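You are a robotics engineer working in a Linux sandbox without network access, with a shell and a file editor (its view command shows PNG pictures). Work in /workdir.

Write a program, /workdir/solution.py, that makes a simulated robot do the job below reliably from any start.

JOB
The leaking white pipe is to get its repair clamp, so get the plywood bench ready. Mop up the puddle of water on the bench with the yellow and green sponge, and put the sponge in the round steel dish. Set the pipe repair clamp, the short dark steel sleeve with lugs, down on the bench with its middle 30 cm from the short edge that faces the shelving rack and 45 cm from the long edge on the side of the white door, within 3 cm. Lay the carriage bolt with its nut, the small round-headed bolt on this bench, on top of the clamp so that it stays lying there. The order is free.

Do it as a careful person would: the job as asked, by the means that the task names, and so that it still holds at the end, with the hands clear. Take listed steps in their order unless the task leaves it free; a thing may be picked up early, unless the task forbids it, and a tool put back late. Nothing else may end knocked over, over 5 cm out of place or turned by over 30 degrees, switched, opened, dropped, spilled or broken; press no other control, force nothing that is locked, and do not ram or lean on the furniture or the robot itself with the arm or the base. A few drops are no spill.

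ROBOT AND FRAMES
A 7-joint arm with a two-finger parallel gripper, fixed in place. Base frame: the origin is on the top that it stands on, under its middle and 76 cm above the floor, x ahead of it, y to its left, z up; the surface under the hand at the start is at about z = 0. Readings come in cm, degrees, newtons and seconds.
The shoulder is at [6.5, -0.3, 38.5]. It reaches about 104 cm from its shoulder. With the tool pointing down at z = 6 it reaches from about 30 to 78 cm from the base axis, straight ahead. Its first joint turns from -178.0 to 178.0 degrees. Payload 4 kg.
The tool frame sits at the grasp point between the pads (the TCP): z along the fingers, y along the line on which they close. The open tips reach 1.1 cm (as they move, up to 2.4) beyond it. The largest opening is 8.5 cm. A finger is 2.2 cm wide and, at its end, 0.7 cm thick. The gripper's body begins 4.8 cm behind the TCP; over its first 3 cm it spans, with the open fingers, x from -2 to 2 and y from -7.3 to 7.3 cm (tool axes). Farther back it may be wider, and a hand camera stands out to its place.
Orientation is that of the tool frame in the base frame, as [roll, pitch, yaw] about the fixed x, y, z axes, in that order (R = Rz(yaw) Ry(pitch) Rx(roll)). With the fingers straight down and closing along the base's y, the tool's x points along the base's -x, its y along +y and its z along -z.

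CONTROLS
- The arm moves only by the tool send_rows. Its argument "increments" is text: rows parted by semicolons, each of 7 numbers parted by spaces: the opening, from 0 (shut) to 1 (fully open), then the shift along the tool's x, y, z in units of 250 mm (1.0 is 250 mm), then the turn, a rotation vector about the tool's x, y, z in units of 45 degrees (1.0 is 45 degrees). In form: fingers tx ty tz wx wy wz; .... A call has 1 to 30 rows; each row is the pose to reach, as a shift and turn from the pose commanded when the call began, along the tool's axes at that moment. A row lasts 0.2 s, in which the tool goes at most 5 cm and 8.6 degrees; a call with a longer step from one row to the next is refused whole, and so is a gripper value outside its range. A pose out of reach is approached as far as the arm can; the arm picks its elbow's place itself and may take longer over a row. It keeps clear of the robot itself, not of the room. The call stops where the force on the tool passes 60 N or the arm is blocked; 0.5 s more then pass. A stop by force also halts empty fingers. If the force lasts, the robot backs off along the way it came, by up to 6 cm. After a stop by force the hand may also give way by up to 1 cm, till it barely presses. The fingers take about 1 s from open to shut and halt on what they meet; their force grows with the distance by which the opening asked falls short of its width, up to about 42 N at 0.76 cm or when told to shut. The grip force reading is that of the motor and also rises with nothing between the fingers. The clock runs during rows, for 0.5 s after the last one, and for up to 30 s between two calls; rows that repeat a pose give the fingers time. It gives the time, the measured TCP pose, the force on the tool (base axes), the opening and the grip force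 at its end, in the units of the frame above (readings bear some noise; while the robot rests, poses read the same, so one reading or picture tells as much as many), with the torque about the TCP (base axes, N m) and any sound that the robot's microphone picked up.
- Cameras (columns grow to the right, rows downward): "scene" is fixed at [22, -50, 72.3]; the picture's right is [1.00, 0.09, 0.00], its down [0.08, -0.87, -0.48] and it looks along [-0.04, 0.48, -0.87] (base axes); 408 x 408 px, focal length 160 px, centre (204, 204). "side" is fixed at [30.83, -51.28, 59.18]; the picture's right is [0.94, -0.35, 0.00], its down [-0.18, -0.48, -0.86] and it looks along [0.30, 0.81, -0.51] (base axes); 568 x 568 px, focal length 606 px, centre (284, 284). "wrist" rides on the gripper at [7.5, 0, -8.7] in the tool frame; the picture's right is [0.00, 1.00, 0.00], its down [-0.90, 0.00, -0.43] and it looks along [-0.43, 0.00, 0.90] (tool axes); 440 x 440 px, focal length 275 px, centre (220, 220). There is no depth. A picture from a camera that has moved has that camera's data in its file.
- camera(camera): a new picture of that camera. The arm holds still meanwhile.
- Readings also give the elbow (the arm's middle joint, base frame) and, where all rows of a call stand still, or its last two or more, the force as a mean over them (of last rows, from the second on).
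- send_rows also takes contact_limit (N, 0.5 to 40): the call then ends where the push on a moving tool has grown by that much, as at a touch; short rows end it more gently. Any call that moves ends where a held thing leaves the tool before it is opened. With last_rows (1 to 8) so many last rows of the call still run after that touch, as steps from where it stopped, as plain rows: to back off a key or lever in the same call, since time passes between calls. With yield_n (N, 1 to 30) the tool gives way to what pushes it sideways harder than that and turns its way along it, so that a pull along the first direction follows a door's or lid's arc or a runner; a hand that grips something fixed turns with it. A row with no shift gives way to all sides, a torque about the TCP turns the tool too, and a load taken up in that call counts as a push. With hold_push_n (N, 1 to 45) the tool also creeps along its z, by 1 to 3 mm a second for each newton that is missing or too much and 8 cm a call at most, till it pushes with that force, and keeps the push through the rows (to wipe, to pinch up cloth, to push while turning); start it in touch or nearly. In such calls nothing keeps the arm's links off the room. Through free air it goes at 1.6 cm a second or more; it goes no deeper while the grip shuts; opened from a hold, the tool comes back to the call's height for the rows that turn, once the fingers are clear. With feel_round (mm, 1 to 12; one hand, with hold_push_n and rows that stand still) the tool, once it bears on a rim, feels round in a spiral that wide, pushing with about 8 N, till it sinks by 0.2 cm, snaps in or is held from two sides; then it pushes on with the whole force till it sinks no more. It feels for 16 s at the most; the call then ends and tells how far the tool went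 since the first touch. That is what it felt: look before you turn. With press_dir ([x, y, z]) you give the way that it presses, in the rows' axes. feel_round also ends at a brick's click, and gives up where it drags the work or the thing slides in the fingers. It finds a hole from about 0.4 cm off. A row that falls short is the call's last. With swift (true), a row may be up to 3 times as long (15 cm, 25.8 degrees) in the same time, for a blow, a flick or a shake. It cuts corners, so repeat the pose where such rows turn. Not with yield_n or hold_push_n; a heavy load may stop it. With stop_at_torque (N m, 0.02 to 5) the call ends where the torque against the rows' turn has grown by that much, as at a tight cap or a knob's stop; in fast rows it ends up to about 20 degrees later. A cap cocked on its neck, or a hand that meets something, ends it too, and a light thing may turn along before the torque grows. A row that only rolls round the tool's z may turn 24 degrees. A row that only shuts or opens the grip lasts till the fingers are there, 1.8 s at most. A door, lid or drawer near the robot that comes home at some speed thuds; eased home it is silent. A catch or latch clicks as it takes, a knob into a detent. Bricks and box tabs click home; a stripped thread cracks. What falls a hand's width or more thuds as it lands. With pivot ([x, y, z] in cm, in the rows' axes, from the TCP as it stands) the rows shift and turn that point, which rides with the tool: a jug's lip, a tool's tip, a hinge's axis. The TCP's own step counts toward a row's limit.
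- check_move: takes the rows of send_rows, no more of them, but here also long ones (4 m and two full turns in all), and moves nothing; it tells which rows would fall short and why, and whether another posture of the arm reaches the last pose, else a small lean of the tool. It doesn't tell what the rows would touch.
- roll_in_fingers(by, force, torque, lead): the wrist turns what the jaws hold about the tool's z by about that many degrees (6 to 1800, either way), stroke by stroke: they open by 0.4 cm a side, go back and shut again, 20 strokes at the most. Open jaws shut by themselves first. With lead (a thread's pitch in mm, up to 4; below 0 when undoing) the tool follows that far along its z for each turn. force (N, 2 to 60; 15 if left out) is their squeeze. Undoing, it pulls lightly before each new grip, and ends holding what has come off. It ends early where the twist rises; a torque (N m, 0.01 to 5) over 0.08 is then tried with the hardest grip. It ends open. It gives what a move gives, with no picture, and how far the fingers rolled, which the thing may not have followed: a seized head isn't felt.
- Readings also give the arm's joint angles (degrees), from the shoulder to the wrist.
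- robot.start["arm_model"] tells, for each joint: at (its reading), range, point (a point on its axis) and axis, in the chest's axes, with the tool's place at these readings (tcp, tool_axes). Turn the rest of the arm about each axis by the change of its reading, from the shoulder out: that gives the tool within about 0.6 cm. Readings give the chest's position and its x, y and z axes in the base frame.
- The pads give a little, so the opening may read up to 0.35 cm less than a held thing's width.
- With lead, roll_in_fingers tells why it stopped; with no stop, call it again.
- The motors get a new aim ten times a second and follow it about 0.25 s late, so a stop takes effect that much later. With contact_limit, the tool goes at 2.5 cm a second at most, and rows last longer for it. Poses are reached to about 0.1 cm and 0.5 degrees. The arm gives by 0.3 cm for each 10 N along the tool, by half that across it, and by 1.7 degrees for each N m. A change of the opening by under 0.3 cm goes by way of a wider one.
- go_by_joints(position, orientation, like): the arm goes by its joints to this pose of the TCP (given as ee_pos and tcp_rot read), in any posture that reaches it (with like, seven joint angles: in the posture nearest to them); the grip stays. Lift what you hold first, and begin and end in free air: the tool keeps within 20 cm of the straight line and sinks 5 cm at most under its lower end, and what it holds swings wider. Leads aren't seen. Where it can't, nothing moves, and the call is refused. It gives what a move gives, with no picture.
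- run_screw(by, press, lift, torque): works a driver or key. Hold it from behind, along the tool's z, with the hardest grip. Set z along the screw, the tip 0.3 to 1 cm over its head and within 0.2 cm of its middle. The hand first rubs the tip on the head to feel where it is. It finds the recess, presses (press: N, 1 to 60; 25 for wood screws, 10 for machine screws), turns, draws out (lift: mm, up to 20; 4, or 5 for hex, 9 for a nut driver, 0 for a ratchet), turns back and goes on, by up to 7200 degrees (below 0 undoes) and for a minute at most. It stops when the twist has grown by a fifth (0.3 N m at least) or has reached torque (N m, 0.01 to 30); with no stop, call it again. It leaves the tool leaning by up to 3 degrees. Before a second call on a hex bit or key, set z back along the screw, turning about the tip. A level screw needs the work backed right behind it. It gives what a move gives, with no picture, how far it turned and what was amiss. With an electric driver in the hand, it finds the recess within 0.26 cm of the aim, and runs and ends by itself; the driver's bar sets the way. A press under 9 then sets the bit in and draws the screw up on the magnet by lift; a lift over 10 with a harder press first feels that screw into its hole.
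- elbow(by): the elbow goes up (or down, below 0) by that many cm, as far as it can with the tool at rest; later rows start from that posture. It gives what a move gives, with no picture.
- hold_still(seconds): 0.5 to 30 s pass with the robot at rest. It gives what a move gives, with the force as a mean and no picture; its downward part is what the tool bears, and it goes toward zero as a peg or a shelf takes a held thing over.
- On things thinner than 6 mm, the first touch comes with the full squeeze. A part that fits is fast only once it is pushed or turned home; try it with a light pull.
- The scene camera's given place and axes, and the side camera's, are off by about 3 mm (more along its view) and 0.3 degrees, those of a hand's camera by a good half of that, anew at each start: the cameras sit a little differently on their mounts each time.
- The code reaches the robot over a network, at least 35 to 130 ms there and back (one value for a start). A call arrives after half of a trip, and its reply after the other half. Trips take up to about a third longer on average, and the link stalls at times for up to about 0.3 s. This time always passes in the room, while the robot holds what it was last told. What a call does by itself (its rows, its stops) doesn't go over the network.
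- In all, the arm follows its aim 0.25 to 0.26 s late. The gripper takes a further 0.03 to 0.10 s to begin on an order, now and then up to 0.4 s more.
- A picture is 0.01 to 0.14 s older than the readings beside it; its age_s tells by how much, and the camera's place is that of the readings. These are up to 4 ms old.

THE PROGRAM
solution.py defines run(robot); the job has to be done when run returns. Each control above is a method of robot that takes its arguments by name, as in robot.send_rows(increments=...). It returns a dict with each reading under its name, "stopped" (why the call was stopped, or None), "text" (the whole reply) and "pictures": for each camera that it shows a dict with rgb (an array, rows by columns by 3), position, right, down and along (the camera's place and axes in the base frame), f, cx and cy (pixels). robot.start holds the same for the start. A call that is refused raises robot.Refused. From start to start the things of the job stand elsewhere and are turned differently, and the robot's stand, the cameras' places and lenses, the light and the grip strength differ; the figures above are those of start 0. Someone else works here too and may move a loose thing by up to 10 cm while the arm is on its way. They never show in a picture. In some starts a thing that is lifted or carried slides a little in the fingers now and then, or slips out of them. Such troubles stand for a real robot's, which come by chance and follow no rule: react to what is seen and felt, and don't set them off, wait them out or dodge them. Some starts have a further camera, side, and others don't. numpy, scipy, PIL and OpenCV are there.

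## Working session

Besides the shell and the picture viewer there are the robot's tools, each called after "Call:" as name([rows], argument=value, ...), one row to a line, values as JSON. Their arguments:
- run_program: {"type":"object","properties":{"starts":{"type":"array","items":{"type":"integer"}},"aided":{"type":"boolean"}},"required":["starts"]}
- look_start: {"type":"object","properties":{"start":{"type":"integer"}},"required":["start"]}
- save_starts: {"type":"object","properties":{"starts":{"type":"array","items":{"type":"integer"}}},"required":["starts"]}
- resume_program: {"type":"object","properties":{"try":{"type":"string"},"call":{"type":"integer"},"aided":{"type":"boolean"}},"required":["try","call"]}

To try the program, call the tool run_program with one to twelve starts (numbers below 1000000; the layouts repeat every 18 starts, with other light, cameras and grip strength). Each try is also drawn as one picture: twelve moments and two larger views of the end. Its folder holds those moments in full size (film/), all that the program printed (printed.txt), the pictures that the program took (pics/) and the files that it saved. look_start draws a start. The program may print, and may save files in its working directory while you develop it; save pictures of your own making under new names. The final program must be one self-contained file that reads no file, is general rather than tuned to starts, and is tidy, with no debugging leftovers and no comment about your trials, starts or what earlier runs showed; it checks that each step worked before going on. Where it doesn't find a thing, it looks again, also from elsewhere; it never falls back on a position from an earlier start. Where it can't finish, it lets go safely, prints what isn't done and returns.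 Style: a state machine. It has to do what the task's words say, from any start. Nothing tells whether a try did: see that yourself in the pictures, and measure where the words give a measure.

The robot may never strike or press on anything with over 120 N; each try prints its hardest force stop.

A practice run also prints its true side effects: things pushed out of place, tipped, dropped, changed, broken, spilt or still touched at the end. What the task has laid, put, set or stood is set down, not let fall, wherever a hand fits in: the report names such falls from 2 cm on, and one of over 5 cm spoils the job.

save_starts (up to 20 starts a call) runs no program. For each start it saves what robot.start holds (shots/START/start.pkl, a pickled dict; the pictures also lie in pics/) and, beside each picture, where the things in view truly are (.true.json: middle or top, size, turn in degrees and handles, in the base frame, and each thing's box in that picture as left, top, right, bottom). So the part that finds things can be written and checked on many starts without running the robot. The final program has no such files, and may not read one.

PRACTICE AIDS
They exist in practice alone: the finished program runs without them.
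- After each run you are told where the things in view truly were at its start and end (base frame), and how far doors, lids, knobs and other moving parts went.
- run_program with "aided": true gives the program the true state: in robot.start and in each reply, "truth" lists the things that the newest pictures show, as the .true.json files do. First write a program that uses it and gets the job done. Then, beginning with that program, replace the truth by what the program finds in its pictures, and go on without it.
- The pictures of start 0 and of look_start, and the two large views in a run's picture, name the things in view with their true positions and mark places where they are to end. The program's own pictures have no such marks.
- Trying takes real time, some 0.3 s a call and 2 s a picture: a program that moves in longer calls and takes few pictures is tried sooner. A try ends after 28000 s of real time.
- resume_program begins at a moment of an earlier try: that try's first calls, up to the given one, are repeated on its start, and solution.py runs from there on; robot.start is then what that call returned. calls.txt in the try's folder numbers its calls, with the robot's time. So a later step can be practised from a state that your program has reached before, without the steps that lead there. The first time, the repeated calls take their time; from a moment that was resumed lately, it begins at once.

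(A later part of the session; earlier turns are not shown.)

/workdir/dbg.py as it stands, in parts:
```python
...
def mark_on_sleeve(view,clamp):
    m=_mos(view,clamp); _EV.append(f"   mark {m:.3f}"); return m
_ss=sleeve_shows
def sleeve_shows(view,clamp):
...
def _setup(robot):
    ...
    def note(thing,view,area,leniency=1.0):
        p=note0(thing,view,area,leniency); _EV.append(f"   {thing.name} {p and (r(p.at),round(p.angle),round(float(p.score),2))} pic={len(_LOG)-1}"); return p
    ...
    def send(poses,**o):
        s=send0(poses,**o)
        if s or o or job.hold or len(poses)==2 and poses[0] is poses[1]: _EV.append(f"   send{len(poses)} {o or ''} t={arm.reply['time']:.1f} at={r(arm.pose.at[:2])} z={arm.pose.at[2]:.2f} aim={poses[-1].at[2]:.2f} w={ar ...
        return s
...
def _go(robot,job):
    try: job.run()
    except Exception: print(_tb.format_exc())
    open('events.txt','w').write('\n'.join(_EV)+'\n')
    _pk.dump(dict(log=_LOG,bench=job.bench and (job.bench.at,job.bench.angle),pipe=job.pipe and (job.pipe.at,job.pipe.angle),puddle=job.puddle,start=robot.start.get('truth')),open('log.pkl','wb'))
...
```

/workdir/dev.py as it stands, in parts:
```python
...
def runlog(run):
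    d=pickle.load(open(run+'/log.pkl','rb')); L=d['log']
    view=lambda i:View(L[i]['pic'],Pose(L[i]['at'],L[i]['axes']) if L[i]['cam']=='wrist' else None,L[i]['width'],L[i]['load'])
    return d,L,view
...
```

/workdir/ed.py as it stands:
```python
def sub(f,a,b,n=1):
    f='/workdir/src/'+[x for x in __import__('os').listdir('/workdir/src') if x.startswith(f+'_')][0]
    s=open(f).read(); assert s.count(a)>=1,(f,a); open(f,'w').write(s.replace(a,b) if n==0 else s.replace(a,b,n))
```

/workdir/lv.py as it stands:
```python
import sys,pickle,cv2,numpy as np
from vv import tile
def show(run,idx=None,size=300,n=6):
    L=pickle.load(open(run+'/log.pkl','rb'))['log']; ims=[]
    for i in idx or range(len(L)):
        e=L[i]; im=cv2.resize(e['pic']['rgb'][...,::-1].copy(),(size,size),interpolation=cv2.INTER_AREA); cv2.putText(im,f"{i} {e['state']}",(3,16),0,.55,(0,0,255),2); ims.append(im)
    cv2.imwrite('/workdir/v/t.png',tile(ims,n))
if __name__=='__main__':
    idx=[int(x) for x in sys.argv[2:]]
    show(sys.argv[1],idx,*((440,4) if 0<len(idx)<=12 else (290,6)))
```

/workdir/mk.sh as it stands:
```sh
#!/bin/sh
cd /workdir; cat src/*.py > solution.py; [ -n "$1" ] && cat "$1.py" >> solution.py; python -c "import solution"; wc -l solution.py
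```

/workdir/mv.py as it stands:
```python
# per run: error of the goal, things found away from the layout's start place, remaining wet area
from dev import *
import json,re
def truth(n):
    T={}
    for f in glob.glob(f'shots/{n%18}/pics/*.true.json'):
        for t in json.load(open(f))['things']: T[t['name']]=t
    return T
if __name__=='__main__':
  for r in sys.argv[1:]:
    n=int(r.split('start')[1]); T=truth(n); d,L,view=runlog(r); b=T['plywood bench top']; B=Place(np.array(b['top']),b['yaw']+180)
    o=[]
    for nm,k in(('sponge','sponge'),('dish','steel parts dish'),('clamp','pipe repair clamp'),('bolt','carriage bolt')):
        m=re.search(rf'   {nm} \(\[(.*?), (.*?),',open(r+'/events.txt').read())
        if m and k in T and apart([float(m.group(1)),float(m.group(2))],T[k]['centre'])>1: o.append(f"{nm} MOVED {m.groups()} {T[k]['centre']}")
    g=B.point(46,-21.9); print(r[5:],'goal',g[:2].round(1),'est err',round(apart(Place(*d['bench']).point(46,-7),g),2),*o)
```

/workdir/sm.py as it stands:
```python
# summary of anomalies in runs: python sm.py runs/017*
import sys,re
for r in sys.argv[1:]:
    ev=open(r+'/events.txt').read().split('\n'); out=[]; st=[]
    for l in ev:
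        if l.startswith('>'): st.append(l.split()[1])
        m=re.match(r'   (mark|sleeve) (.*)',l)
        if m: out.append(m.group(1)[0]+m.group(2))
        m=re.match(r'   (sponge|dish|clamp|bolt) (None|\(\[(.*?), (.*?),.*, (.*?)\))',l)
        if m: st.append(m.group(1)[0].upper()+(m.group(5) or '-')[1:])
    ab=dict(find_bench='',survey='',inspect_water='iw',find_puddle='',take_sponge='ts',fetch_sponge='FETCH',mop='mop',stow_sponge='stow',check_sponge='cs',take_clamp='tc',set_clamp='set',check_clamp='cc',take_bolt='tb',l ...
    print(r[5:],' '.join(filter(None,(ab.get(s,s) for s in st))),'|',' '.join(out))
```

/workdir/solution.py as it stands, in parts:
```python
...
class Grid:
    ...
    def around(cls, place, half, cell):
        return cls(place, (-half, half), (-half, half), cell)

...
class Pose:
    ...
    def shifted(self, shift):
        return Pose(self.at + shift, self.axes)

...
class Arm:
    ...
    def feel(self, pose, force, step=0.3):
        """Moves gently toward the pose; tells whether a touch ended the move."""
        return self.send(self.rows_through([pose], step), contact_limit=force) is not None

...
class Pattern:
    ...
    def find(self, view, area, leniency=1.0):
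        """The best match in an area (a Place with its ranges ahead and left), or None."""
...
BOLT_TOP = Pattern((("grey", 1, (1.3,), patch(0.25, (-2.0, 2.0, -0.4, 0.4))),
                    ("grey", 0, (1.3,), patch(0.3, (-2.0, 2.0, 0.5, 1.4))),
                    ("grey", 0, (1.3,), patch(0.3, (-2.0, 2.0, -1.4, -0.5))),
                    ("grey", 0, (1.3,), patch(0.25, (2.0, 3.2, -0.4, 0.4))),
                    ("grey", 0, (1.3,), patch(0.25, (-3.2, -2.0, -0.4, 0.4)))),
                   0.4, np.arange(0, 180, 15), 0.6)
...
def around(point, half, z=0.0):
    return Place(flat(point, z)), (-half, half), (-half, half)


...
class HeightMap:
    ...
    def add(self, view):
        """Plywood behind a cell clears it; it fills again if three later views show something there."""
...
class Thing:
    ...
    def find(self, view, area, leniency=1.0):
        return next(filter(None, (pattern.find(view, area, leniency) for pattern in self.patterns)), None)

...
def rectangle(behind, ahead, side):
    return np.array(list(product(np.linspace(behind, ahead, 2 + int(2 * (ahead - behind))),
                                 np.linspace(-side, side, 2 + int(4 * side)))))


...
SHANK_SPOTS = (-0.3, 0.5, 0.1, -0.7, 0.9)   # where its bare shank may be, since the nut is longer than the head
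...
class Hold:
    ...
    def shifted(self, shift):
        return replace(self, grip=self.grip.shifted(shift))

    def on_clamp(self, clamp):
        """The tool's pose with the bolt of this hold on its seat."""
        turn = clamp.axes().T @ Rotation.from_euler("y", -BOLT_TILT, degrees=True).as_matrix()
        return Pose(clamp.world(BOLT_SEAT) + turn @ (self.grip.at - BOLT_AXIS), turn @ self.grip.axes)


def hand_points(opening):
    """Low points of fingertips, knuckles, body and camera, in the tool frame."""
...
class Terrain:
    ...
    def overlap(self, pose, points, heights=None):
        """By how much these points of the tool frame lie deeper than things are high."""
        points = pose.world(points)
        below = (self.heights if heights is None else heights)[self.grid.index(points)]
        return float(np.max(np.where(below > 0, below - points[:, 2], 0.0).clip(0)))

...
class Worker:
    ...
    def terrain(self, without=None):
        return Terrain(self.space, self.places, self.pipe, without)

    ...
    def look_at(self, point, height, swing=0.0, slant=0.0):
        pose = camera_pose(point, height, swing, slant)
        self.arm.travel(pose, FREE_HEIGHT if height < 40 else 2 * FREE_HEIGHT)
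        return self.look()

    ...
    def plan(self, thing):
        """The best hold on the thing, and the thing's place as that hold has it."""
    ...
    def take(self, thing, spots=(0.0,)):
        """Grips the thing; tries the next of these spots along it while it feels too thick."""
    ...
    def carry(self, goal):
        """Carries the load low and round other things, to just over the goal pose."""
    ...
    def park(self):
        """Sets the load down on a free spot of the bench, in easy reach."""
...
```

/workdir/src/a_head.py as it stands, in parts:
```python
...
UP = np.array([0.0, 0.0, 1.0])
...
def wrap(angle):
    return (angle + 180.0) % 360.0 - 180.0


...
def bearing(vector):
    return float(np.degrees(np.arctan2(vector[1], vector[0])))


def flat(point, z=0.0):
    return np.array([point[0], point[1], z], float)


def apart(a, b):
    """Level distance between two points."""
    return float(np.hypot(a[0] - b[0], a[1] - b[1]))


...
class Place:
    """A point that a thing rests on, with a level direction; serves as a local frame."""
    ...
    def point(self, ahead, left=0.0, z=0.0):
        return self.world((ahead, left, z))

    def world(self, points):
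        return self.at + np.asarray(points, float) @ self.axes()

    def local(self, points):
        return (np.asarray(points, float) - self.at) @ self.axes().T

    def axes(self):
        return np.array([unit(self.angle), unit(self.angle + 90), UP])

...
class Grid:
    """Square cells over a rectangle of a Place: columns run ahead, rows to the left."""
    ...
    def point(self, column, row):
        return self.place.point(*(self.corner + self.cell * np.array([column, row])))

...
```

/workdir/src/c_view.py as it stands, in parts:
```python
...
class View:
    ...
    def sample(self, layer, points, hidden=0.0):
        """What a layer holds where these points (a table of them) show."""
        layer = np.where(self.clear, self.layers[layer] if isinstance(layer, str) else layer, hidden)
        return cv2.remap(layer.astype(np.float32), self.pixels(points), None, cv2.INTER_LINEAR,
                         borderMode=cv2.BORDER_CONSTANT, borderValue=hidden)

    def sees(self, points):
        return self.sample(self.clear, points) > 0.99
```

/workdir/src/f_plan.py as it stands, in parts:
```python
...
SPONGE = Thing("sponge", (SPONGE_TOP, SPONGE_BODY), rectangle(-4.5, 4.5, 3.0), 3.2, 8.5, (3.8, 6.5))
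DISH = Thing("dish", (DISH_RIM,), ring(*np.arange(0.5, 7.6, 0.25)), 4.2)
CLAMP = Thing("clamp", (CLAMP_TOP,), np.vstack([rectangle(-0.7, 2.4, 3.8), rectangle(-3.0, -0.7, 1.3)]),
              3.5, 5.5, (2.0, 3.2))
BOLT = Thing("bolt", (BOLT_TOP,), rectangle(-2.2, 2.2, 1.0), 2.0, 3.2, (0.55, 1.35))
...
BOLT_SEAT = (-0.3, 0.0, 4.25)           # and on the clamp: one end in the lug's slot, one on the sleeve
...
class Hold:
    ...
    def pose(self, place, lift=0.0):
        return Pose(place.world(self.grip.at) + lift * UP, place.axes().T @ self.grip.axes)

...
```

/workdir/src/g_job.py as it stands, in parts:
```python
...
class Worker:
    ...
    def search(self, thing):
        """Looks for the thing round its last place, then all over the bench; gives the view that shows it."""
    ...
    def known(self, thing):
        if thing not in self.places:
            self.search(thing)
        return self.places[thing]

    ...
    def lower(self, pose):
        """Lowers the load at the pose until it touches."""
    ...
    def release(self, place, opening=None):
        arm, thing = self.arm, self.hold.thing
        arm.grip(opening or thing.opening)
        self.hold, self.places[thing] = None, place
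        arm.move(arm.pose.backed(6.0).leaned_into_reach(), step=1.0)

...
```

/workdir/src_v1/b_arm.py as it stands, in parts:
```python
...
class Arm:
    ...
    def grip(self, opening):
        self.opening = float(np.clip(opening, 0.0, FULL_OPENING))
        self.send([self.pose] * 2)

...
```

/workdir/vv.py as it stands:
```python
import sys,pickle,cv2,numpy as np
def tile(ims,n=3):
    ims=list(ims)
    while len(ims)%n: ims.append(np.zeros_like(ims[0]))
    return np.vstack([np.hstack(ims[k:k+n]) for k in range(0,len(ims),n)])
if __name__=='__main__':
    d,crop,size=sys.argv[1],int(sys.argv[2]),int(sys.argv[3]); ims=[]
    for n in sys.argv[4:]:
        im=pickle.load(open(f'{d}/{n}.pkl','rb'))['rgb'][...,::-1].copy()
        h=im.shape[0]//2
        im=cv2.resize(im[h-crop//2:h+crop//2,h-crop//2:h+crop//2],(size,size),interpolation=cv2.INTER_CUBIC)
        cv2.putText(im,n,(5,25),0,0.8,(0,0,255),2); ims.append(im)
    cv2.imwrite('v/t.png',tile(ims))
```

```bash
cd /workdir && cat > e1.py <<'E'
from ed import sub
sub('d','''    grid = Grid(clamp, (0.3, 1.5), (-3.2, 3.2), 0.2)
    return view.sample("grey", grid.points + 3.2 * UP, hidden=1.0).mean() > 0.85
''','''    grid = Grid(clamp, (0.0, 4.2), (-5.4, 5.4), 0.2)
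    points = grid.points + 1.8 * UP
    beyond = np.maximum(np.abs(grid.ahead - 0.9) - 1.6, np.abs(grid.left) - 3.8)
    grey, seen = view.sample("grey", points), view.sees(points)
    misfits = 1 - grey[seen & (beyond < -0.5)], grey[seen & (beyond > 0.5)]
    return sum(misfit.sum() / max(len(misfit), 1) for misfit in misfits) < 0.3
''')
sub('f','''    def load(self, z=0.0):''','''    def place(self, pose, z=0.0):
        """Where the thing is, at the height z, while the tool is in this pose."""
        angle = bearing(pose.axes[:, 1]) - bearing(self.grip.axes[:, 1])
        return Place(flat(Place(pose.at, angle).world(-self.grip.at), z), wrap(angle))

    def load(self, z=0.0):''')
sub('f','BOLT_SEAT = (-0.3, 0.0, 4.25) ','BOLT_SEAT = (-0.2, 0.0, 4.25) ')
sub('g','''    def release(self, place, opening=None):
        arm, thing = self.arm, self.hold.thing
        arm.grip(opening or thing.opening)
        self.hold, self.places[thing] = None, place
''','''    def release(self, opening=None):
        arm, thing = self.arm, self.hold.thing
        self.places[thing] = self.hold.place(arm.pose)
        arm.grip(opening or thing.opening)
        self.hold = None
''')
sub('g','''        self.lower(self.hold.pose(place))
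        self.release(place)
''','''        self.lower(self.hold.pose(place))
        self.release()
''',0)
sub('g','self.release(place, 7.6)','self.release(7.6)')
sub('g','self.release(Place(clamp.point(BOLT_SEAT[0]), clamp.angle), 2.2)','self.release(2.2)')
sub('g','''            self.places[hold.thing] = Place(flat(arm.pose.at), arm.pose.heading)
''','''            self.places[hold.thing] = hold.place(arm.pose)
''')
sub('g','''        view, clamp = self.search(CLAMP), self.places[CLAMP]
        if apart''','''        felt = self.known(CLAMP)
        view, clamp = self.search(CLAMP), self.places[CLAMP]
        if apart(clamp.at, felt.at) < 0.8 and abs(wrap(clamp.angle - felt.angle)) < 5:
            # Sideways, the fingers that set it down tell its place better than the camera.
            self.places[CLAMP] = Place(felt.point(felt.local(clamp.at)[0] / 2), felt.angle)
        if apart''')
sub('f','''    def place(self, pose, z=0.0):
        """Where the thing is, at the height z, while the tool is in this pose."""''','''    def place(self, pose):
        """The place on the bench under the thing while the tool is in this pose."""''')
sub('f','.world(-self.grip.at), z), wrap(angle))','.world(-self.grip.at)), wrap(angle))')
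E
python e1.py; sed -i 's/^_ss=sleeve_shows/_ss=sleeve_shows/; /g=Grid(clamp, (0.3, 1.5)/d; s/_EV.append(f"   sleeve .*$/_EV.append(f"   sleeve {_ss(view,clamp)}"); return _ss(view,clamp)/' dbg.py; sed -n 5,12p dbg.py; ./mk.sh dbg
```

```text
_mos=mark_on_sleeve
def mark_on_sleeve(view,clamp):
    m=_mos(view,clamp); _EV.append(f"   mark {m:.3f}"); return m
_ss=sleeve_shows
def sleeve_shows(view,clamp):
    _EV.append(f"   sleeve {_ss(view,clamp)}"); return _ss(view,clamp)
def _setup(robot):
    job=Job(robot); arm=job.arm
1275 solution.py
```

```bash
cd /workdir && cat > d13.py <<'E'
from dev import *
from scipy.spatial.distance import cdist
for r in sorted(glob.glob('runs/01[3-7]*')):
    if not os.path.exists(r+'/log.pkl'): continue
    d,L,view=runlog(r)
    ii=[i for i,e in enumerate(L) if e['state']=='inspect_water']
    if not ii or d['puddle'] is None: continue
    P=L[ii[0]]['places']; B=Place(*d['bench']); g=B.point(46,-7); o=[]
    for t in (CLAMP,BOLT,SPONGE,DISH):
        if t.name in P: p=Place(*P[t.name]); o.append(f"{t.name} {B.local(p.at)[:2].round(0)} {round(wrap(p.angle-B.angle))} w{cdist(p.world(t.points()),d['puddle']).min():.1f}")
    print(r[-3:],int(r.split('start')[1])%18,'puddle',B.local(d['puddle'].mean(0))[:2].round(0),*o)
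E
python d13.py
```

```text
210 12 puddle [ 15. -25.] clamp [ 29. -30.] -96 w7.6 bolt [ 29. -17.] 3 w9.5 sponge [65.  4.] 63 w48.0 dish [1. 5.] -90 w21.7
211 13 puddle [ 15. -25.] clamp [ 29. -30.] -96 w7.6 bolt [ 29. -17.] -179 w9.5 sponge [61. 14.] 103 w51.3 dish [-4. -0.] 45 w20.7
214 16 puddle [ 15. -25.] clamp [ 29. -30.] -96 w7.7 bolt [ 29. -17.] 0 w9.4 sponge [64. 17.] 86 w54.3 dish [1. 4.] -45 w21.5
215 17 puddle [ 15. -25.] clamp [ 29. -30.] -96 w7.5 bolt [ 29. -17.] 0 w9.2 sponge [60. 23.] -45 w58.5 dish [-2. 10.] -90 w27.9
200 2 puddle [ 15. -25.] clamp [ 29. -30.] -96 w7.6 bolt [ 29. -17.] 2 w9.4 sponge [49. 15.] 62 w43.0 dish [11.  9.] -45 w22.5
205 7 puddle [ 15. -24.] clamp [ 29. -30.] -96 w7.5 bolt [ 29. -18.] -1 w9.4 sponge [46. 10.] 115 w37.5 dish [ 3. 15.] -45 w30.7
206 8 puddle [ 15. -25.] clamp [ 28. -30.] -97 w7.7 bolt [ 29. -17.] -2 w9.4 sponge [63. -4.] 109 w45.9 dish [9. 6.] -45 w20.0
213 15 puddle [ 15. -25.] clamp [ 29. -30.] -97 w7.6 bolt [ 29. -17.] -1 w9.3 sponge [64.  2.] 39 w46.8 dish [17. 23.] -45 w36.6
233 17 puddle [ 15. -25.] clamp [ 28. -30.] -97 w7.7 bolt [ 28. -17.] -1 w9.5 sponge [60. 24.] -45 w59.5 dish [-3. 10.] -90 w28.1
251 17 puddle [ 15. -25.] clamp [ 29. -30.] -97 w7.7 bolt [ 29. -17.] -1 w9.5 sponge [60. 24.] -45 w59.0 dish [-3. 10.] -90 w27.8
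217 1 puddle [ 15. -25.] clamp [ 29. -30.] -96 w7.6 bolt [ 29. -18.] 1 w9.4 sponge [48. 15.] 45 w42.3 dish [23.  6.] -45 w20.1
218 2 puddle [ 15. -25.] clamp [ 29. -30.] -97 w7.6 bolt [ 29. -17.] 0 w9.4 sponge [49. 15.] 62 w43.1 dish [11.  9.] -45 w22.3
222 6 puddle [ 15. -25.] clamp [ 29. -30.] -98 w7.6 bolt [ 29. -17.] 0 w9.2 sponge [43. -4.] 88 w25.2 dish [25. 19.] -45 w33.7
225 9 puddle [ 15. -25.] clamp [ 29. -30.] -96 w7.5 bolt [ 29. -18.] -1 w9.4 sponge [55. 30.] 21 w57.9 dish [33. 14.] -45 w31.3
227 11 puddle [ 15. -25.] clamp [ 29. -30.] -97 w7.5 bolt [ 29. -17.] 0 w9.3 sponge [55.  5.] -30 w40.8 dish [16.  7.] -45 w20.0
230 14 puddle [ 15. -25.] clamp [ 29. -30.] -96 w7.6 bolt [ 29. -17.] 0 w9.3 sponge [58. -3.] 32 w39.9 dish [17. 20.] -45 w33.7
269 17 puddle [ 15. -25.] clamp [ 29. -30.] -97 w7.7 bolt [ 29. -17.] 0 w9.5 sponge [61. 23.] -45 w58.7 dish [-2. 10.] -90 w27.9
287 17 puddle [ 15. -25.] clamp [ 29. -30.] -98 w7.3 bolt [ 29. -18.] -1 w9.3 sponge [60. 23.] -46 w58.7 dish [-2. 10.] -90 w27.6
```

```bash
cd /workdir && cp -r src src_v2 && cat > e2.py <<'E'
from ed import sub
sub('f','''    widths: tuple = ()                  # range of the opening while it is held
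''','''    widths: tuple = ()                  # range of the opening while it is held
    spots: tuple = (0.0,)               # shifts of the grip along it, tried while it feels too thick
''')
sub('f','''BOLT = Thing("bolt", (BOLT_TOP,), rectangle(-2.2, 2.2, 1.0), 2.0, 3.2, (0.55, 1.35))
''','''BOLT = Thing("bolt", (BOLT_TOP,), rectangle(-2.2, 2.2, 1.0), 2.0, 3.2, (0.55, 1.35),
             spots=(-0.3, 0.5, 0.1, -0.7, 0.9))     # the bare shank is off its middle, toward the head
''')
sub('f','''SHANK_SPOTS = (-0.3, 0.5, 0.1, -0.7, 0.9)   # where its bare shank may be, since the nut is longer than the head
''','')
sub('g','''    def take(self, thing, spots=(0.0,)):
        """Grips the thing; tries the next of these spots along it while it feels too thick."""
''','''    def take(self, thing):
''')
sub('g','enumerate(spots):\n            hold = planned','enumerate(thing.spots):\n            hold = planned')
sub('g','''        self.lower(self.hold.pose(place))
        self.release()


# ----''','''        self.lower(self.hold.pose(place))
        self.release()

    def clear(self, thing, points, room):
        """Puts the thing aside if it lies within `room` of these points."""
        if thing in self.places and min(apart(self.places[thing].at, point) for point in points) < room:
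            self.take(thing)
            self.park()


# ----''')
sub('g','''        self.known(DISH)
        self.take(SPONGE)
''','''        self.known(DISH)
        if self.water is not None:
            self.clear(BOLT, self.water, 4.5)
            self.clear(CLAMP, self.water, 6.5)
        self.take(SPONGE)
''')
sub('g','''        self.look_at(self.goal, 32)
        self.take(CLAMP)
''','''        self.look_at(self.goal, 32)
        if apart(self.known(CLAMP).at, self.goal) > CLAMP_ROOM:
            self.clear(BOLT, [self.goal], CLAMP_ROOM)
        self.take(CLAMP)
''')
sub('g','''        self.take(BOLT, SHANK_SPOTS)
        return self.lay_bolt
''','''        hold, bolt = self.plan(BOLT)
        cramped = self.terrain(BOLT).overlap(hold.pose(bolt), hand_points(BOLT.opening)) > 0.5
        if cramped and apart(bolt.at, self.goal) < CLAMP_ROOM:
            return self.make_room
        self.take(BOLT)
        return self.lay_bolt

    def make_room(self):
        """The bolt lies too close to the clamp for the fingers, so the clamp gives way."""
        self.done.discard("clamp")
        self.take(CLAMP)
        self.park()
        self.search(BOLT)
        return self.choose
''')
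sub('g','''        if self.tries["bolt"] and mark_on_sleeve(view, clamp) > 0.14 and not BOLT.find(view, around(clamp.at, 15)):
            self.done.add("bolt")
''','''        if self.tries["bolt"]:
            loose = self.note(BOLT, view, around(clamp.at, 15))
            if not loose and mark_on_sleeve(view, clamp) > 0.14:
                self.done.add("bolt")
''')
sub('g','''FREE_HEIGHT = 12.0  ''','''CLAMP_ROOM = 7.5                                    # what the clamp and the fingers beside it take up
FREE_HEIGHT = 12.0  ''')
E
python e2.py
cat > inj.py <<'E'


def _dropper(job, thing, share, times=1):
    """opens the fingers during the carry of `thing`, as if it had slipped out"""
    arm=job.arm; move0=arm.move; left=[times]
    def move(*poses,step=4.0,**o):
        if left[0] and job.hold and job.hold.thing is thing and step==2.0 and len(poses)>3 and _ST[0] in('mop','set_clamp','lay_bolt','stow_sponge'):
            left[0]-=1; k=share if isinstance(share,int) else int(share*len(poses))
            move0(*poses[:k],step=step); op=arm.opening
            _EV.append(f"   INJECT drop {thing.name} at {arm.pose.at.round(1)}")
            arm.grip(thing.opening); arm.send([arm.pose]*2)
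            move0(arm.pose.shifted(4*UP)); arm.grip(op)
            return move0(*[p.shifted(4*UP) for p in poses[k:]],step=step)
        return move0(*poses,step=step,**o)
    arm.move=move
def _stale(job, state, thing, shift, turn=0):
    f=getattr(job,state); left=[1]
    def w():
        if left[0]:
            left[0]=0; p=job.places[thing]; job.places[thing]=Place(p.at+np.array([*shift,0]),p.angle+turn); _EV.append(f"   INJECT stale {thing.name}")
        return f()
    w.__name__=state; setattr(job,state,w)
def _halfmop(job):
    global mop_strokes
    ms=mop_strokes; left=[1]
    def m(water,pipe):
        s=ms(water,pipe)
        if left[0]:
            left[0]=0; _EV.append("   INJECT half mop"); return [s[0],Place(s[0].point(0,0.5),s[0].angle)]
        return s
    mop_strokes=m
def _missbolt(job,off):
    left=[1]; f=job.lay_bolt
    def w():
        if left[0]:
            left[0]=0; c=job.places[CLAMP]; hold=job.hold; arm=job.arm; _EV.append("   INJECT bolt beside")
            p=hold.on_clamp(Place(c.point(*off),c.angle)); job.carry(hold.on_clamp(c)); arm.move(Pose(flat(p.at,arm.pose.at[2]),p.axes)); arm.feel(p,2.5); job.release(2.2); return job.check_clamp
        return f()
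    w.__name__='lay_bolt'; job.lay_bolt=w
def run(robot):
    job=_setup(robot)
    import json
    key=int(round(robot.start['pictures']['scene']['f']*1000))
    print('key',key)
    exec(_PLAN.get(key,_PLAN[None]))
    _go(robot,job)
E
cat > mki.sh <<'E'
#!/bin/sh
cd /workdir; cat src/*.py dbg.py inj.py plan.py > solution.py; python -c "import solution"
E
chmod +x mki.sh
python - <<'E'
import pickle
for n in range(18):
    s=pickle.load(open(f'/workdir/shots/{n}/start.pkl','rb')); print(n,int(round(s['pictures']['scene']['f']*1000)),end='; ')
E
```

```text
0 159500; 1 175600; 2 159500; 3 175600; 4 182800; 5 186500; 6 162200; 7 191300; 8 156800; 9 157100; 10 161900; 11 153700; 12 178800; 13 168200; 14 142600; 15 136700; 16 160300; 17 165300; 
```

```bash
cd /workdir && python - <<'E'
import pickle
K={}
for n in range(18):
    s=pickle.load(open(f'/workdir/shots/{n}/start.pkl','rb')); K[n]=int(round(s['pictures']['scene']['f']*1000))
P={0:"_dropper(job,SPONGE,0.5); _dropper(job,CLAMP,0.5); _dropper(job,BOLT,0.4)",
   3:"_halfmop(job); _missbolt(job,(-1.5,2.6))",
   4:"_stale(job,'take_sponge',SPONGE,(-7,6),20); _stale(job,'stow_sponge',DISH,(6,-7)); _stale(job,'take_clamp',CLAMP,(-8,5),30); _stale(job,'take_bolt',BOLT,(7,7),40)",
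   5:"_dropper(job,BOLT,-1); _dropper(job,CLAMP,-1)"}
open('plan.py','w').write('\n_PLAN='+repr({None:'',**{K[n]:p for n,p in P.items()}})+'\n')
E
./mki.sh
```

```text
(no output)
```

Call:
run_program(starts=[0,3,4,5], aided=true)

```text
start 0: the program ran to its end; ended at 314 s after 173 calls; force stops 0; side effects: none; picture: runs/018_start0/film.png
truly, at the start (base frame, cm): sponge middle [53.5, 34.7, 1.6]; steel parts dish middle [45.0, 15.7, 2.1], turned 118.0 degrees; pipe repair clamp middle [77.0, 0.3, 0.5], turned -141.0 degrees; plywood bench top top [25.5, 11.3, 0.0], turned -135.0 degrees; carriage bolt middle [68.3, 9.0, 0.9], turned -135.0 degrees
truly, at the end (base frame, cm): sponge middle [45.1, 15.9, 3.0]; steel parts dish middle [45.0, 15.7, 2.1], turned 118.0 degrees; pipe repair clamp middle [71.9, 28.1, 3.0], turned 113.0 degrees; plywood bench top top [25.5, 11.3, 0.0], turned -135.0 degrees; carriage bolt middle [71.7, 28.0, 4.1], turned 22.0 degrees; 3/8 inch hex nut middle [73.2, 28.6, 4.3], turned 22.0 degrees; pipe repair clamp sprung half middle [72.6, 28.4, 0.6], turned to 16.2 degrees (shut 0.0, open 60.0); short 5/8 inch socket middle [81.2, 18.8, 4.2], turned -135.0 degrees; deep 9/16 inch socket middle [77.9, 14.2, 3.2], turned -123.0 degrees; ratchet square drive middle [81.2, 18.8, 2.8], turned to -0.0 degrees (shut 0.0, open 360.0); ratchet wrench middle [88.2, 18.2, 1.1], turned -5.0 degrees; wrench sliding jaw middle [83.1, 11.5, 0.6], slid to 2.05 (shut 0.0, open 2.2); wrench thumb screw middle [84.8, 12.9, 0.5], turned to 2170.6 degrees (shut 0.0, open 2276.0); adjustable wrench middle [88.7, 12.7, 0.5], turned 177.0 degrees
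truly, parts that move: ratchet square drive turns from 0 (shut) to 360 (open) degrees: -0 at the start, -0 to -0 on the way, -0 at the end; wrench sliding jaw slides from 0 (shut) to 22 (open) mm: 20.5 at the start, 20.5 to 20.5 on the way, 20.5 at the end; pipe repair clamp sprung half turns from 0 (shut) to 60 (open) degrees: 16.4 at the start, 15.8 to 16.9 on the way, 16.2 at the end; wrench thumb screw turns from 0 (shut) to 2276 (open) degrees: 2170.6 at the start, 2170.6 to 2170.6 on the way, 2170.6 at the end; red supply valve lever turns from 0 (shut) to 90 (open) degrees: 0 at the start, 0 to 0 on the way, 0 at the end; hose connector release collar slides from 0 (shut) to 4 (open) mm: -0 at the start, -0 to -0 on the way, -0 at the end; ratchet reversing lever turns from -25 (shut) to 25 (open) degrees: -25 at the start, -25 to -25 on the way, -25 at the end
key 159500
mop: the sponge is not rightly in the fingers
set_clamp: the clamp is not rightly in the fingers
lay_bolt: the bolt is not rightly in the fingers
The bench is ready.

start 3: the program ran to its end; ended at 323 s after 185 calls; force stops 0; side effects: none; picture: runs/018_start3/film.png
truly, at the start (base frame, cm): sponge middle [60.9, 38.3, 1.6]; steel parts dish middle [45.4, 27.6, 2.1], turned -93.0 degrees; pipe repair clamp middle [80.5, 3.9, 0.5], turned -141.0 degrees; plywood bench top top [29.0, 14.9, 0.0], turned -135.0 degrees; carriage bolt middle [71.9, 12.5, 0.9], turned -135.0 degrees; 3/8 inch hex nut middle [73.0, 13.7, 0.7], turned -135.0 degrees; deep 9/16 inch socket middle [81.5, 17.7, 3.2], turned -123.0 degrees; short 5/8 inch socket middle [84.8, 22.3, 4.2], turned -135.0 degrees; ratchet square drive middle [84.8, 22.3, 2.8], turned to -0.0 degrees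 (shut 0.0, open 360.0); pipe repair clamp sprung half middle [80.9, 3.4, 3.0], turned to 16.4 degrees (shut 0.0, open 60.0)
truly, at the end (base frame, cm): sponge middle [45.1, 27.5, 3.0]; steel parts dish middle [45.4, 27.6, 2.1], turned -93.0 degrees; pipe repair clamp middle [76.6, 32.2, 0.5], turned -66.0 degrees; plywood bench top top [29.0, 14.9, 0.0], turned -135.0 degrees; carriage bolt middle [76.2, 32.1, 4.1], turned -72.0 degrees; 3/8 inch hex nut middle [77.6, 32.8, 4.3], turned -69.0 degrees; pipe repair clamp sprung half middle [77.1, 32.5, 3.0], turned to 16.0 degrees (shut 0.0, open 60.0); short 5/8 inch socket middle [84.8, 22.3, 4.2], turned -135.0 degrees; ratchet square drive middle [84.8, 22.3, 2.8], turned to -0.0 degrees (shut 0.0, open 360.0); deep 9/16 inch socket middle [81.5, 17.7, 3.2], turned -123.0 degrees; ratchet wrench middle [91.7, 21.7, 1.1], turned -5.0 degrees; wrench sliding jaw middle [86.6, 15.0, 0.6], slid to 2.05 (shut 0.0, open 2.2); wrench thumb screw middle [88.3, 16.4, 0.5], turned to 2170.6 degrees (shut 0.0, open 2276.0); adjustable wrench middle [92.2, 16.3, 0.5], turned 177.0 degrees
truly, parts that move: ratchet square drive turns from 0 (shut) to 360 (open) degrees: -0 at the start, -0 to -0 on the way, -0 at the end; pipe repair clamp sprung half turns from 0 (shut) to 60 (open) degrees: 16.4 at the start, 12.3 to 17.4 on the way, 16 at the end; wrench sliding jaw slides from 0 (shut) to 22 (open) mm: 20.5 at the start, 20.5 to 20.5 on the way, 20.5 at the end; wrench thumb screw turns from 0 (shut) to 2276 (open) degrees: 2170.6 at the start, 2170.6 to 2170.6 on the way, 2170.6 at the end; hose connector release collar slides from 0 (shut) to 4 (open) mm: -0 at the start, -0 to -0 on the way, -0 at the end; ratchet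 reversing lever turns from -25 (shut) to 25 (open) degrees: -25 at the start, -25 to -25 on the way, -25 at the end
key 175600
The bench is ready.

start 4: the program ran to its end; ended at 242 s after 143 calls; force stops 0; side effects: none; picture: runs/018_start4/film.png
truly, at the start (base frame, cm): sponge middle [68.8, 49.6, 1.6]; steel parts dish middle [52.2, 21.8, 2.1], turned 12.0 degrees; pipe repair clamp middle [80.5, 3.9, 0.5], turned -141.0 degrees; plywood bench top top [29.0, 14.9, 0.0], turned -135.0 degrees; carriage bolt middle [71.9, 12.5, 0.9], turned -135.0 degrees
truly, at the end (base frame, cm): sponge middle [52.2, 22.2, 3.0]; steel parts dish middle [52.2, 21.8, 2.1], turned 12.0 degrees; pipe repair clamp middle [76.6, 32.3, 0.5], turned -65.0 degrees; plywood bench top top [29.0, 14.9, 0.0], turned -135.0 degrees; carriage bolt middle [76.6, 32.2, 4.1], turned 17.0 degrees; 3/8 inch hex nut middle [78.1, 32.8, 4.3], turned 17.0 degrees; pipe repair clamp sprung half middle [77.0, 32.5, 3.0], turned to 16.1 degrees (shut 0.0, open 60.0); short 5/8 inch socket middle [84.8, 22.3, 4.2], turned -135.0 degrees; ratchet square drive middle [84.8, 22.3, 2.8], turned to -0.0 degrees (shut 0.0, open 360.0); deep 9/16 inch socket middle [81.5, 17.7, 3.2], turned -123.0 degrees; ratchet wrench middle [91.7, 21.7, 1.1], turned -5.0 degrees; wrench sliding jaw middle [86.6, 15.0, 0.6], slid to 2.05 (shut 0.0, open 2.2); wrench thumb screw middle [88.3, 16.4, 0.5], turned to 2170.6 degrees (shut 0.0, open 2276.0); adjustable wrench middle [92.2, 16.3, 0.5], turned 177.0 degrees
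truly, parts that move: ratchet square drive turns from 0 (shut) to 360 (open) degrees: -0 at the start, -0 to -0 on the way, -0 at the end; wrench sliding jaw slides from 0 (shut) to 22 (open) mm: 20.5 at the start, 20.5 to 20.5 on the way, 20.5 at the end; wrench thumb screw turns from 0 (shut) to 2276 (open) degrees: 2170.6 at the start, 2170.6 to 2170.6 on the way, 2170.6 at the end; pipe repair clamp sprung half turns from 0 (shut) to 60 (open) degrees: 16.4 at the start, 15.2 to 17.4 on the way, 16.1 at the end; hose connector release collar slides from 0 (shut) to 4 (open) mm: -0 at the start, -0 to -0 on the way, -0 at the end; red supply valve lever turns from 0 (shut) to 90 (open) degrees: 0 at the start, 0 to 0 on the way, 0 at the end; ratchet reversing lever turns from -25 (shut) to 25 (open) degrees: -25 at the start, -25 to -25 on the way, -25 at the end
key 182800
stow_sponge: the dish is no longer there
The bench is ready.

start 5: the program ran to its end; ended at 223 s after 129 calls; force stops 0; side effects: none; picture: runs/018_start5/film.png
truly, at the start (base frame, cm): sponge middle [55.6, 37.8, 1.6]; steel parts dish middle [35.5, 25.9, 2.1], turned 28.0 degrees; pipe repair clamp middle [80.5, 3.9, 0.5], turned -141.0 degrees; plywood bench top top [29.0, 14.9, 0.0], turned -135.0 degrees; carriage bolt middle [71.9, 12.5, 0.9], turned -135.0 degrees; red supply valve lever middle [40.6, -34.9, 13.1], turned to 0.0 degrees (shut 0.0, open 90.0); hose connector release collar middle [45.7, -26.0, 1.7], slid to -0.0 (shut 0.0, open 0.4); hose quick connector middle [44.5, -26.8, 1.7], turned -56.0 degrees; capped plastic pipe middle [66.4, -11.7, 1.7], turned -55.0 degrees
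truly, at the end (base frame, cm): sponge middle [35.8, 26.0, 3.0]; steel parts dish middle [35.5, 25.9, 2.1], turned 28.0 degrees; pipe repair clamp middle [76.7, 32.1, 0.5], turned -66.0 degrees; plywood bench top top [29.0, 14.9, 0.0], turned -135.0 degrees; carriage bolt middle [76.4, 32.1, 4.1], turned 26.0 degrees; 3/8 inch hex nut middle [77.8, 32.8, 4.3], turned 26.0 degrees; pipe repair clamp sprung half middle [77.2, 32.4, 3.0], turned to 16.1 degrees (shut 0.0, open 60.0); short 5/8 inch socket middle [84.8, 22.3, 4.2], turned -135.0 degrees; ratchet square drive middle [84.8, 22.3, 2.8], turned to -0.0 degrees (shut 0.0, open 360.0); deep 9/16 inch socket middle [81.5, 17.7, 3.2], turned -123.0 degrees; ratchet wrench middle [91.7, 21.7, 1.1], turned -5.0 degrees; wrench sliding jaw middle [86.6, 15.0, 0.6], slid to 2.05 (shut 0.0, open 2.2); wrench thumb screw middle [88.3, 16.4, 0.5], turned to 2170.6 degrees (shut 0.0, open 2276.0); adjustable wrench middle [92.2, 16.3, 0.5], turned 177.0 degrees
truly, parts that move: red supply valve lever turns from 0 (shut) to 90 (open) degrees: 0 at the start, 0 to 0 on the way, 0 at the end; hose connector release collar slides from 0 (shut) to 4 (open) mm: -0 at the start, -0 to -0 on the way, -0 at the end; ratchet square drive turns from 0 (shut) to 360 (open) degrees: -0 at the start, -0 to -0 on the way, -0 at the end; wrench sliding jaw slides from 0 (shut) to 22 (open) mm: 20.5 at the start, 20.5 to 20.5 on the way, 20.5 at the end; wrench thumb screw turns from 0 (shut) to 2276 (open) degrees: 2170.6 at the start, 2170.6 to 2170.6 on the way, 2170.6 at the end; pipe repair clamp sprung half turns from 0 (shut) to 60 (open) degrees: 16.4 at the start, 15.7 to 17.5 on the way, 16.1 at the end; ratchet reversing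 lever turns from -25 (shut) to 25 (open) degrees: -25 at the start, -25 to -25 on the way, -25 at the end
key 186500
set_clamp: the clamp is not rightly in the fingers
lay_bolt: the bolt is not rightly in the fingers
The bench is ready.
```

```bash
cd /workdir && python sm.py runs/018*; python mv.py runs/018*; grep -n -A14 "INJECT drop clamp" runs/018_start0/events.txt | cut -c1-150; grep -A22 "INJECT bolt" runs/018_start3/events.txt | cut -c1-150;  grep -A8 "INJECT drop bolt" runs/018_start5/events.txt | cut -c1-150
```

```text
018_start0 iw iw ts S.97 mop RECOVER LETGO S S S S.93 ts S.96 mop stow D.59 cs D.91 S.99 iw tc C.88 set RECOVER LETGO C C C C.48 tc C.58 set cc C.8 tb B.83 lay RECOVER LETGO B B B B B.76 tb B.78 lay cc C.83 B rev cs D.82 S.99 cc C.81 B | sTrue m0.406 m0.392
018_start3 iw iw ts S.99 mop stow D.56 cs D.99 S.98 iw ts S.97 mop stow D.58 cs D.99 S.96 iw tc C.94 set cc C.87 tb B.97 cc C.55 B tb make_room C.6 B.95 tc B.85 C.83 C.82 set cc C.84 B tb B.94 lay cc C.86 B rev cs D.87 S.97 cc C.86 B | m0.001 m0.001 sTrue m0.288 m0.314
018_start4 iw iw ts S S.0 S.0 FETCH ts S.99 mop stow D RECOVER cs D.78 S iw ts S.94 stow D.56 cs D.92 S.97 tc C C.75 C.89 set cc C.84 tb B B B B B.89 B.91 lay cc C.87 B rev cs D.8 S.97 cc C.85 B | sTrue m0.301 m0.292
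018_start5 iw iw ts S.99 mop stow D.58 cs D.95 S.98 iw tc C.91 set RECOVER LETGO C.81 tc C.82 set cc C.84 tb B.92 lay RECOVER LETGO B.94 tb B.76 lay cc C.83 B rev cs D.83 S.98 cc C.84 B | sTrue m0.317 m0.347
018_start0 goal [73.5 28.3] est err 0.46
018_start3 goal [77.  31.9] est err 0.37
018_start4 goal [77.  31.9] est err 0.54
018_start5 goal [77.  31.9] est err 0.42
67:   INJECT drop clamp at [66.6 12.4  5.9]
68-   send2  t=181.9 at=[66.7, 12.5] z=5.94 aim=5.93 w=5.51 gf=0.0 F=[0.5, 0.2, -0.3]  
69-   send2  t=182.9 at=[66.7, 12.5] z=5.95 aim=5.94 w=5.51 gf=0.1 F=[0.4, 0.2, 0.0]  
70-   send1  t=183.7 at=[66.7, 12.4] z=9.86 aim=9.95 w=5.51 gf=0.1 F=[-0.9, -1.1, -0.8]  
71-   send2  t=185.7 at=[66.8, 12.5] z=9.94 aim=9.86 w=0.00 gf=33.7 F=[0.0, -0.7, -0.5]  
72-   send9  t=188.1 at=[71.2, 27.8] z=9.55 aim=9.57 w=0.00 gf=33.2 F=[0.2, -0.3, -0.7]  
73-> recover t=189 cpu=30 pic=19 w=0.00 gf=33.1 z=9.61
74-> let_go t=190 cpu=30 pic=19 w=0.00 gf=33.6 z=9.60
75-   send2  t=192.1 at=[71.2, 27.8] z=9.60 aim=9.60 w=5.55 gf=0.1 F=[0.3, 0.6, 0.0]  
76-   clamp None pic=19
77-   clamp None pic=20
78-   clamp None pic=21
79-   clamp ([74.0, 13.4, 0.0], -168, 0.48) pic=22
80-> take_clamp t=206 cpu=34 pic=23 w=5.55 gf=0.0 z=20.42
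81-   send2  t=210.4 at=[68.4, 26.6] z=21.80 aim=21.84 w=5.55 gf=0.0 F=[0.2, -0.6, -0.3]  
   INJECT bolt beside
   send4  t=190.6 at=[71.6, 12.0] z=5.68 aim=5.66 w=0.96 gf=31.0 F=[0.0, 0.6, -0.5]  
   send11  t=193.4 at=[76.0, 31.8] z=7.85 aim=7.81 w=0.96 gf=30.9 F=[-0.3, 0.6, 0.3]  
   send1  t=194.4 at=[73.4, 33.6] z=8.02 aim=7.85 w=0.96 gf=30.9 F=[0.1, -0.5, -0.4]  
   send7 {'contact_limit': 2.5} t=196.6 at=[73.5, 33.0] z=5.92 aim=6.06 w=0.96 gf=30.7 F=[-0.3, -0.2, -0.3]  
   send2  t=197.8 at=[73.5, 33.1] z=5.97 aim=5.92 w=2.24 gf=0.0 F=[0.2, -0.1, 0.7]  
> check_clamp t=200 cpu=29 pic=21 w=2.24 gf=0.1 z=11.83
   clamp ([76.6, 31.9, 0.0], 25, 0.55) pic=21
   bolt None pic=21
   mark 0.001
> take_bolt t=201 cpu=30 pic=22 w=2.24 gf=0.1 z=15.88
> make_room t=201 cpu=30 pic=22 w=2.24 gf=0.1 z=15.88
   send2  t=203.7 at=[71.9, 29.8] z=15.85 aim=15.88 w=5.51 gf=0.1 F=[-0.2, -0.4, 0.9]  
   clamp ([76.5, 31.9, 0.0], 24, 0.6) pic=22
   send10 {'contact_limit': 6.0} t=210.3 at=[74.2, 31.0] z=3.05 aim=2.87 w=5.57 gf=1.1 F=[-0.3, 0.8, 3.7]  
   send2  t=211.9 at=[74.1, 30.8] z=2.83 aim=3.05 w=2.66 gf=31.3 F=[0.0, 0.2, 2.0]  
   send4  t=213.4 at=[73.9, 30.8] z=6.11 aim=6.07 w=2.62 gf=30.9 F=[-0.2, 0.9, 0.0]  
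   send8  t=215.6 at=[62.1, 22.5] z=5.63 aim=5.67 w=2.62 gf=30.8 F=[-0.3, 0.9, -1.7]  
   send1  t=216.5 at=[62.2, 22.8] z=5.66 aim=5.63 w=2.62 gf=30.7 F=[-0.5, -0.3, -1.0]  
   send14 {'contact_limit': 3.0} t=219.6 at=[62.2, 22.7] z=2.83 aim=1.67 w=2.62 gf=31.2 F=[-0.7, -0.1, 1.5] stopped in row 12: the force on the tool c
   send2  t=221.0 at=[62.2, 22.7] z=2.83 aim=2.83 w=5.54 gf=0.1 F=[-0.2, 0.7, 0.4]  
   bolt ([72.5, 30.3, 0.0], 24, 0.95) pic=23
> take_clamp t=226 cpu=32 pic=24 w=5.54 gf=0.0 z=15.56
   INJECT drop bolt at [75.8 29.9  7.8]
   send2  t=179.6 at=[75.8, 29.8] z=7.86 aim=7.83 w=3.15 gf=0.0 F=[-0.8, -0.7, 0.3]  
   send2  t=180.5 at=[75.8, 29.8] z=7.87 aim=7.86 w=3.15 gf=0.1 F=[-0.1, -0.5, 0.7]  
   send2  t=181.5 at=[75.8, 29.8] z=11.68 aim=11.87 w=3.15 gf=0.1 F=[-0.2, -0.3, -0.4]  
   send2  t=183.3 at=[75.8, 29.8] z=11.70 aim=11.68 w=0.00 gf=22.1 F=[0.1, 1.1, 0.9]  
   send2  t=184.2 at=[75.9, 31.9] z=12.04 aim=11.89 w=0.00 gf=22.9 F=[-0.7, 0.5, 0.5]  
> recover t=185 cpu=27 pic=19 w=0.00 gf=22.9 z=12.08
> let_go t=186 cpu=27 pic=19 w=0.00 gf=22.6 z=12.07
   send2  t=187.8 at=[75.9, 31.8] z=12.07 aim=12.07 w=3.19 gf=0.0 F=[-0.4, 0.0, -0.7]  
```

View /workdir/runs/018_start0/film.png

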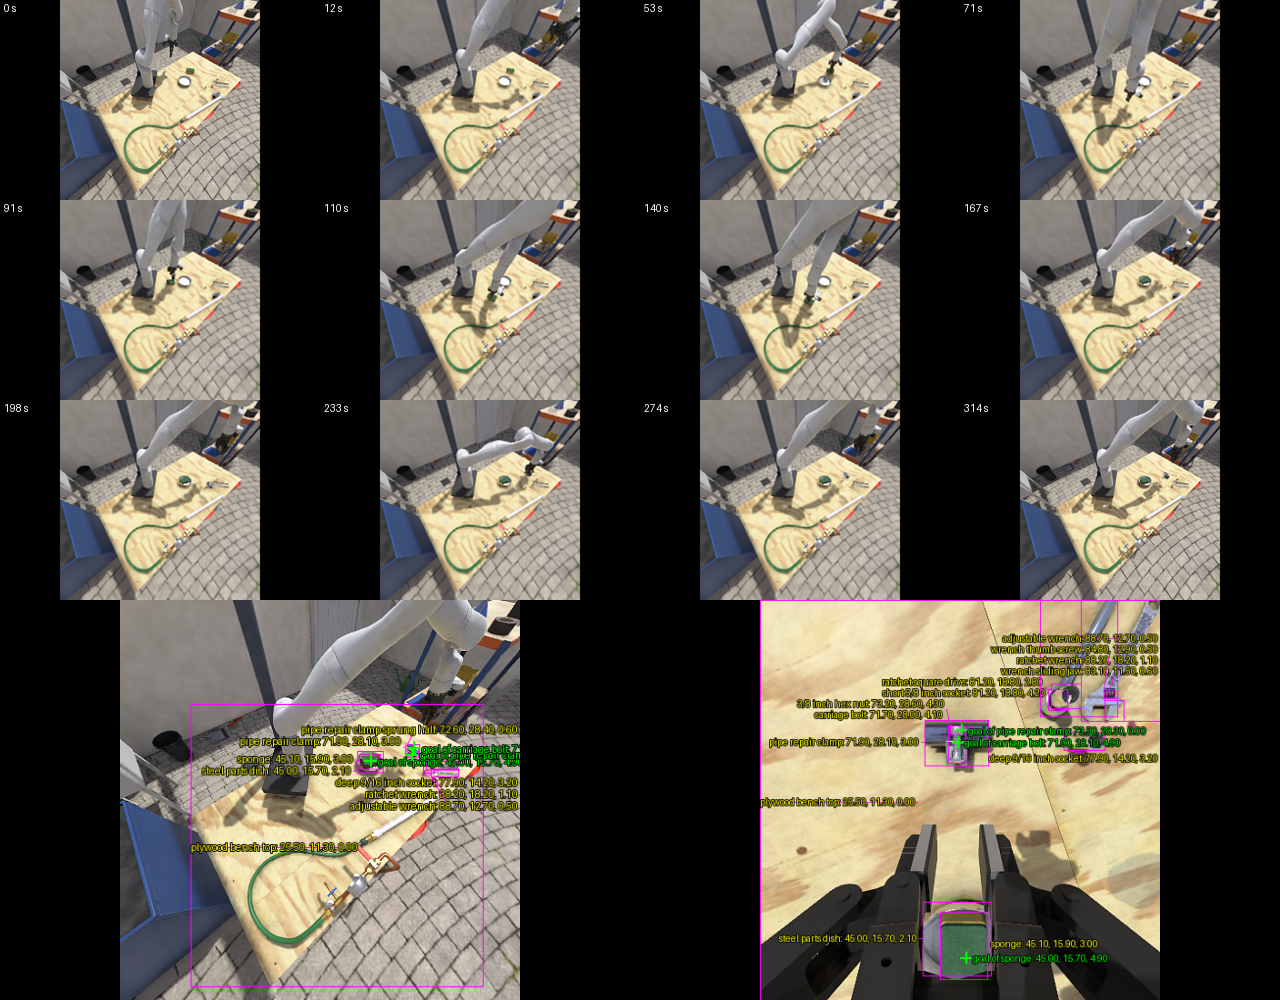

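```bash
cd /workdir && python lv.py runs/018_start0 19 20 21 22 23 24 27 28 29 30 31 32
```

```text
(no output)
```

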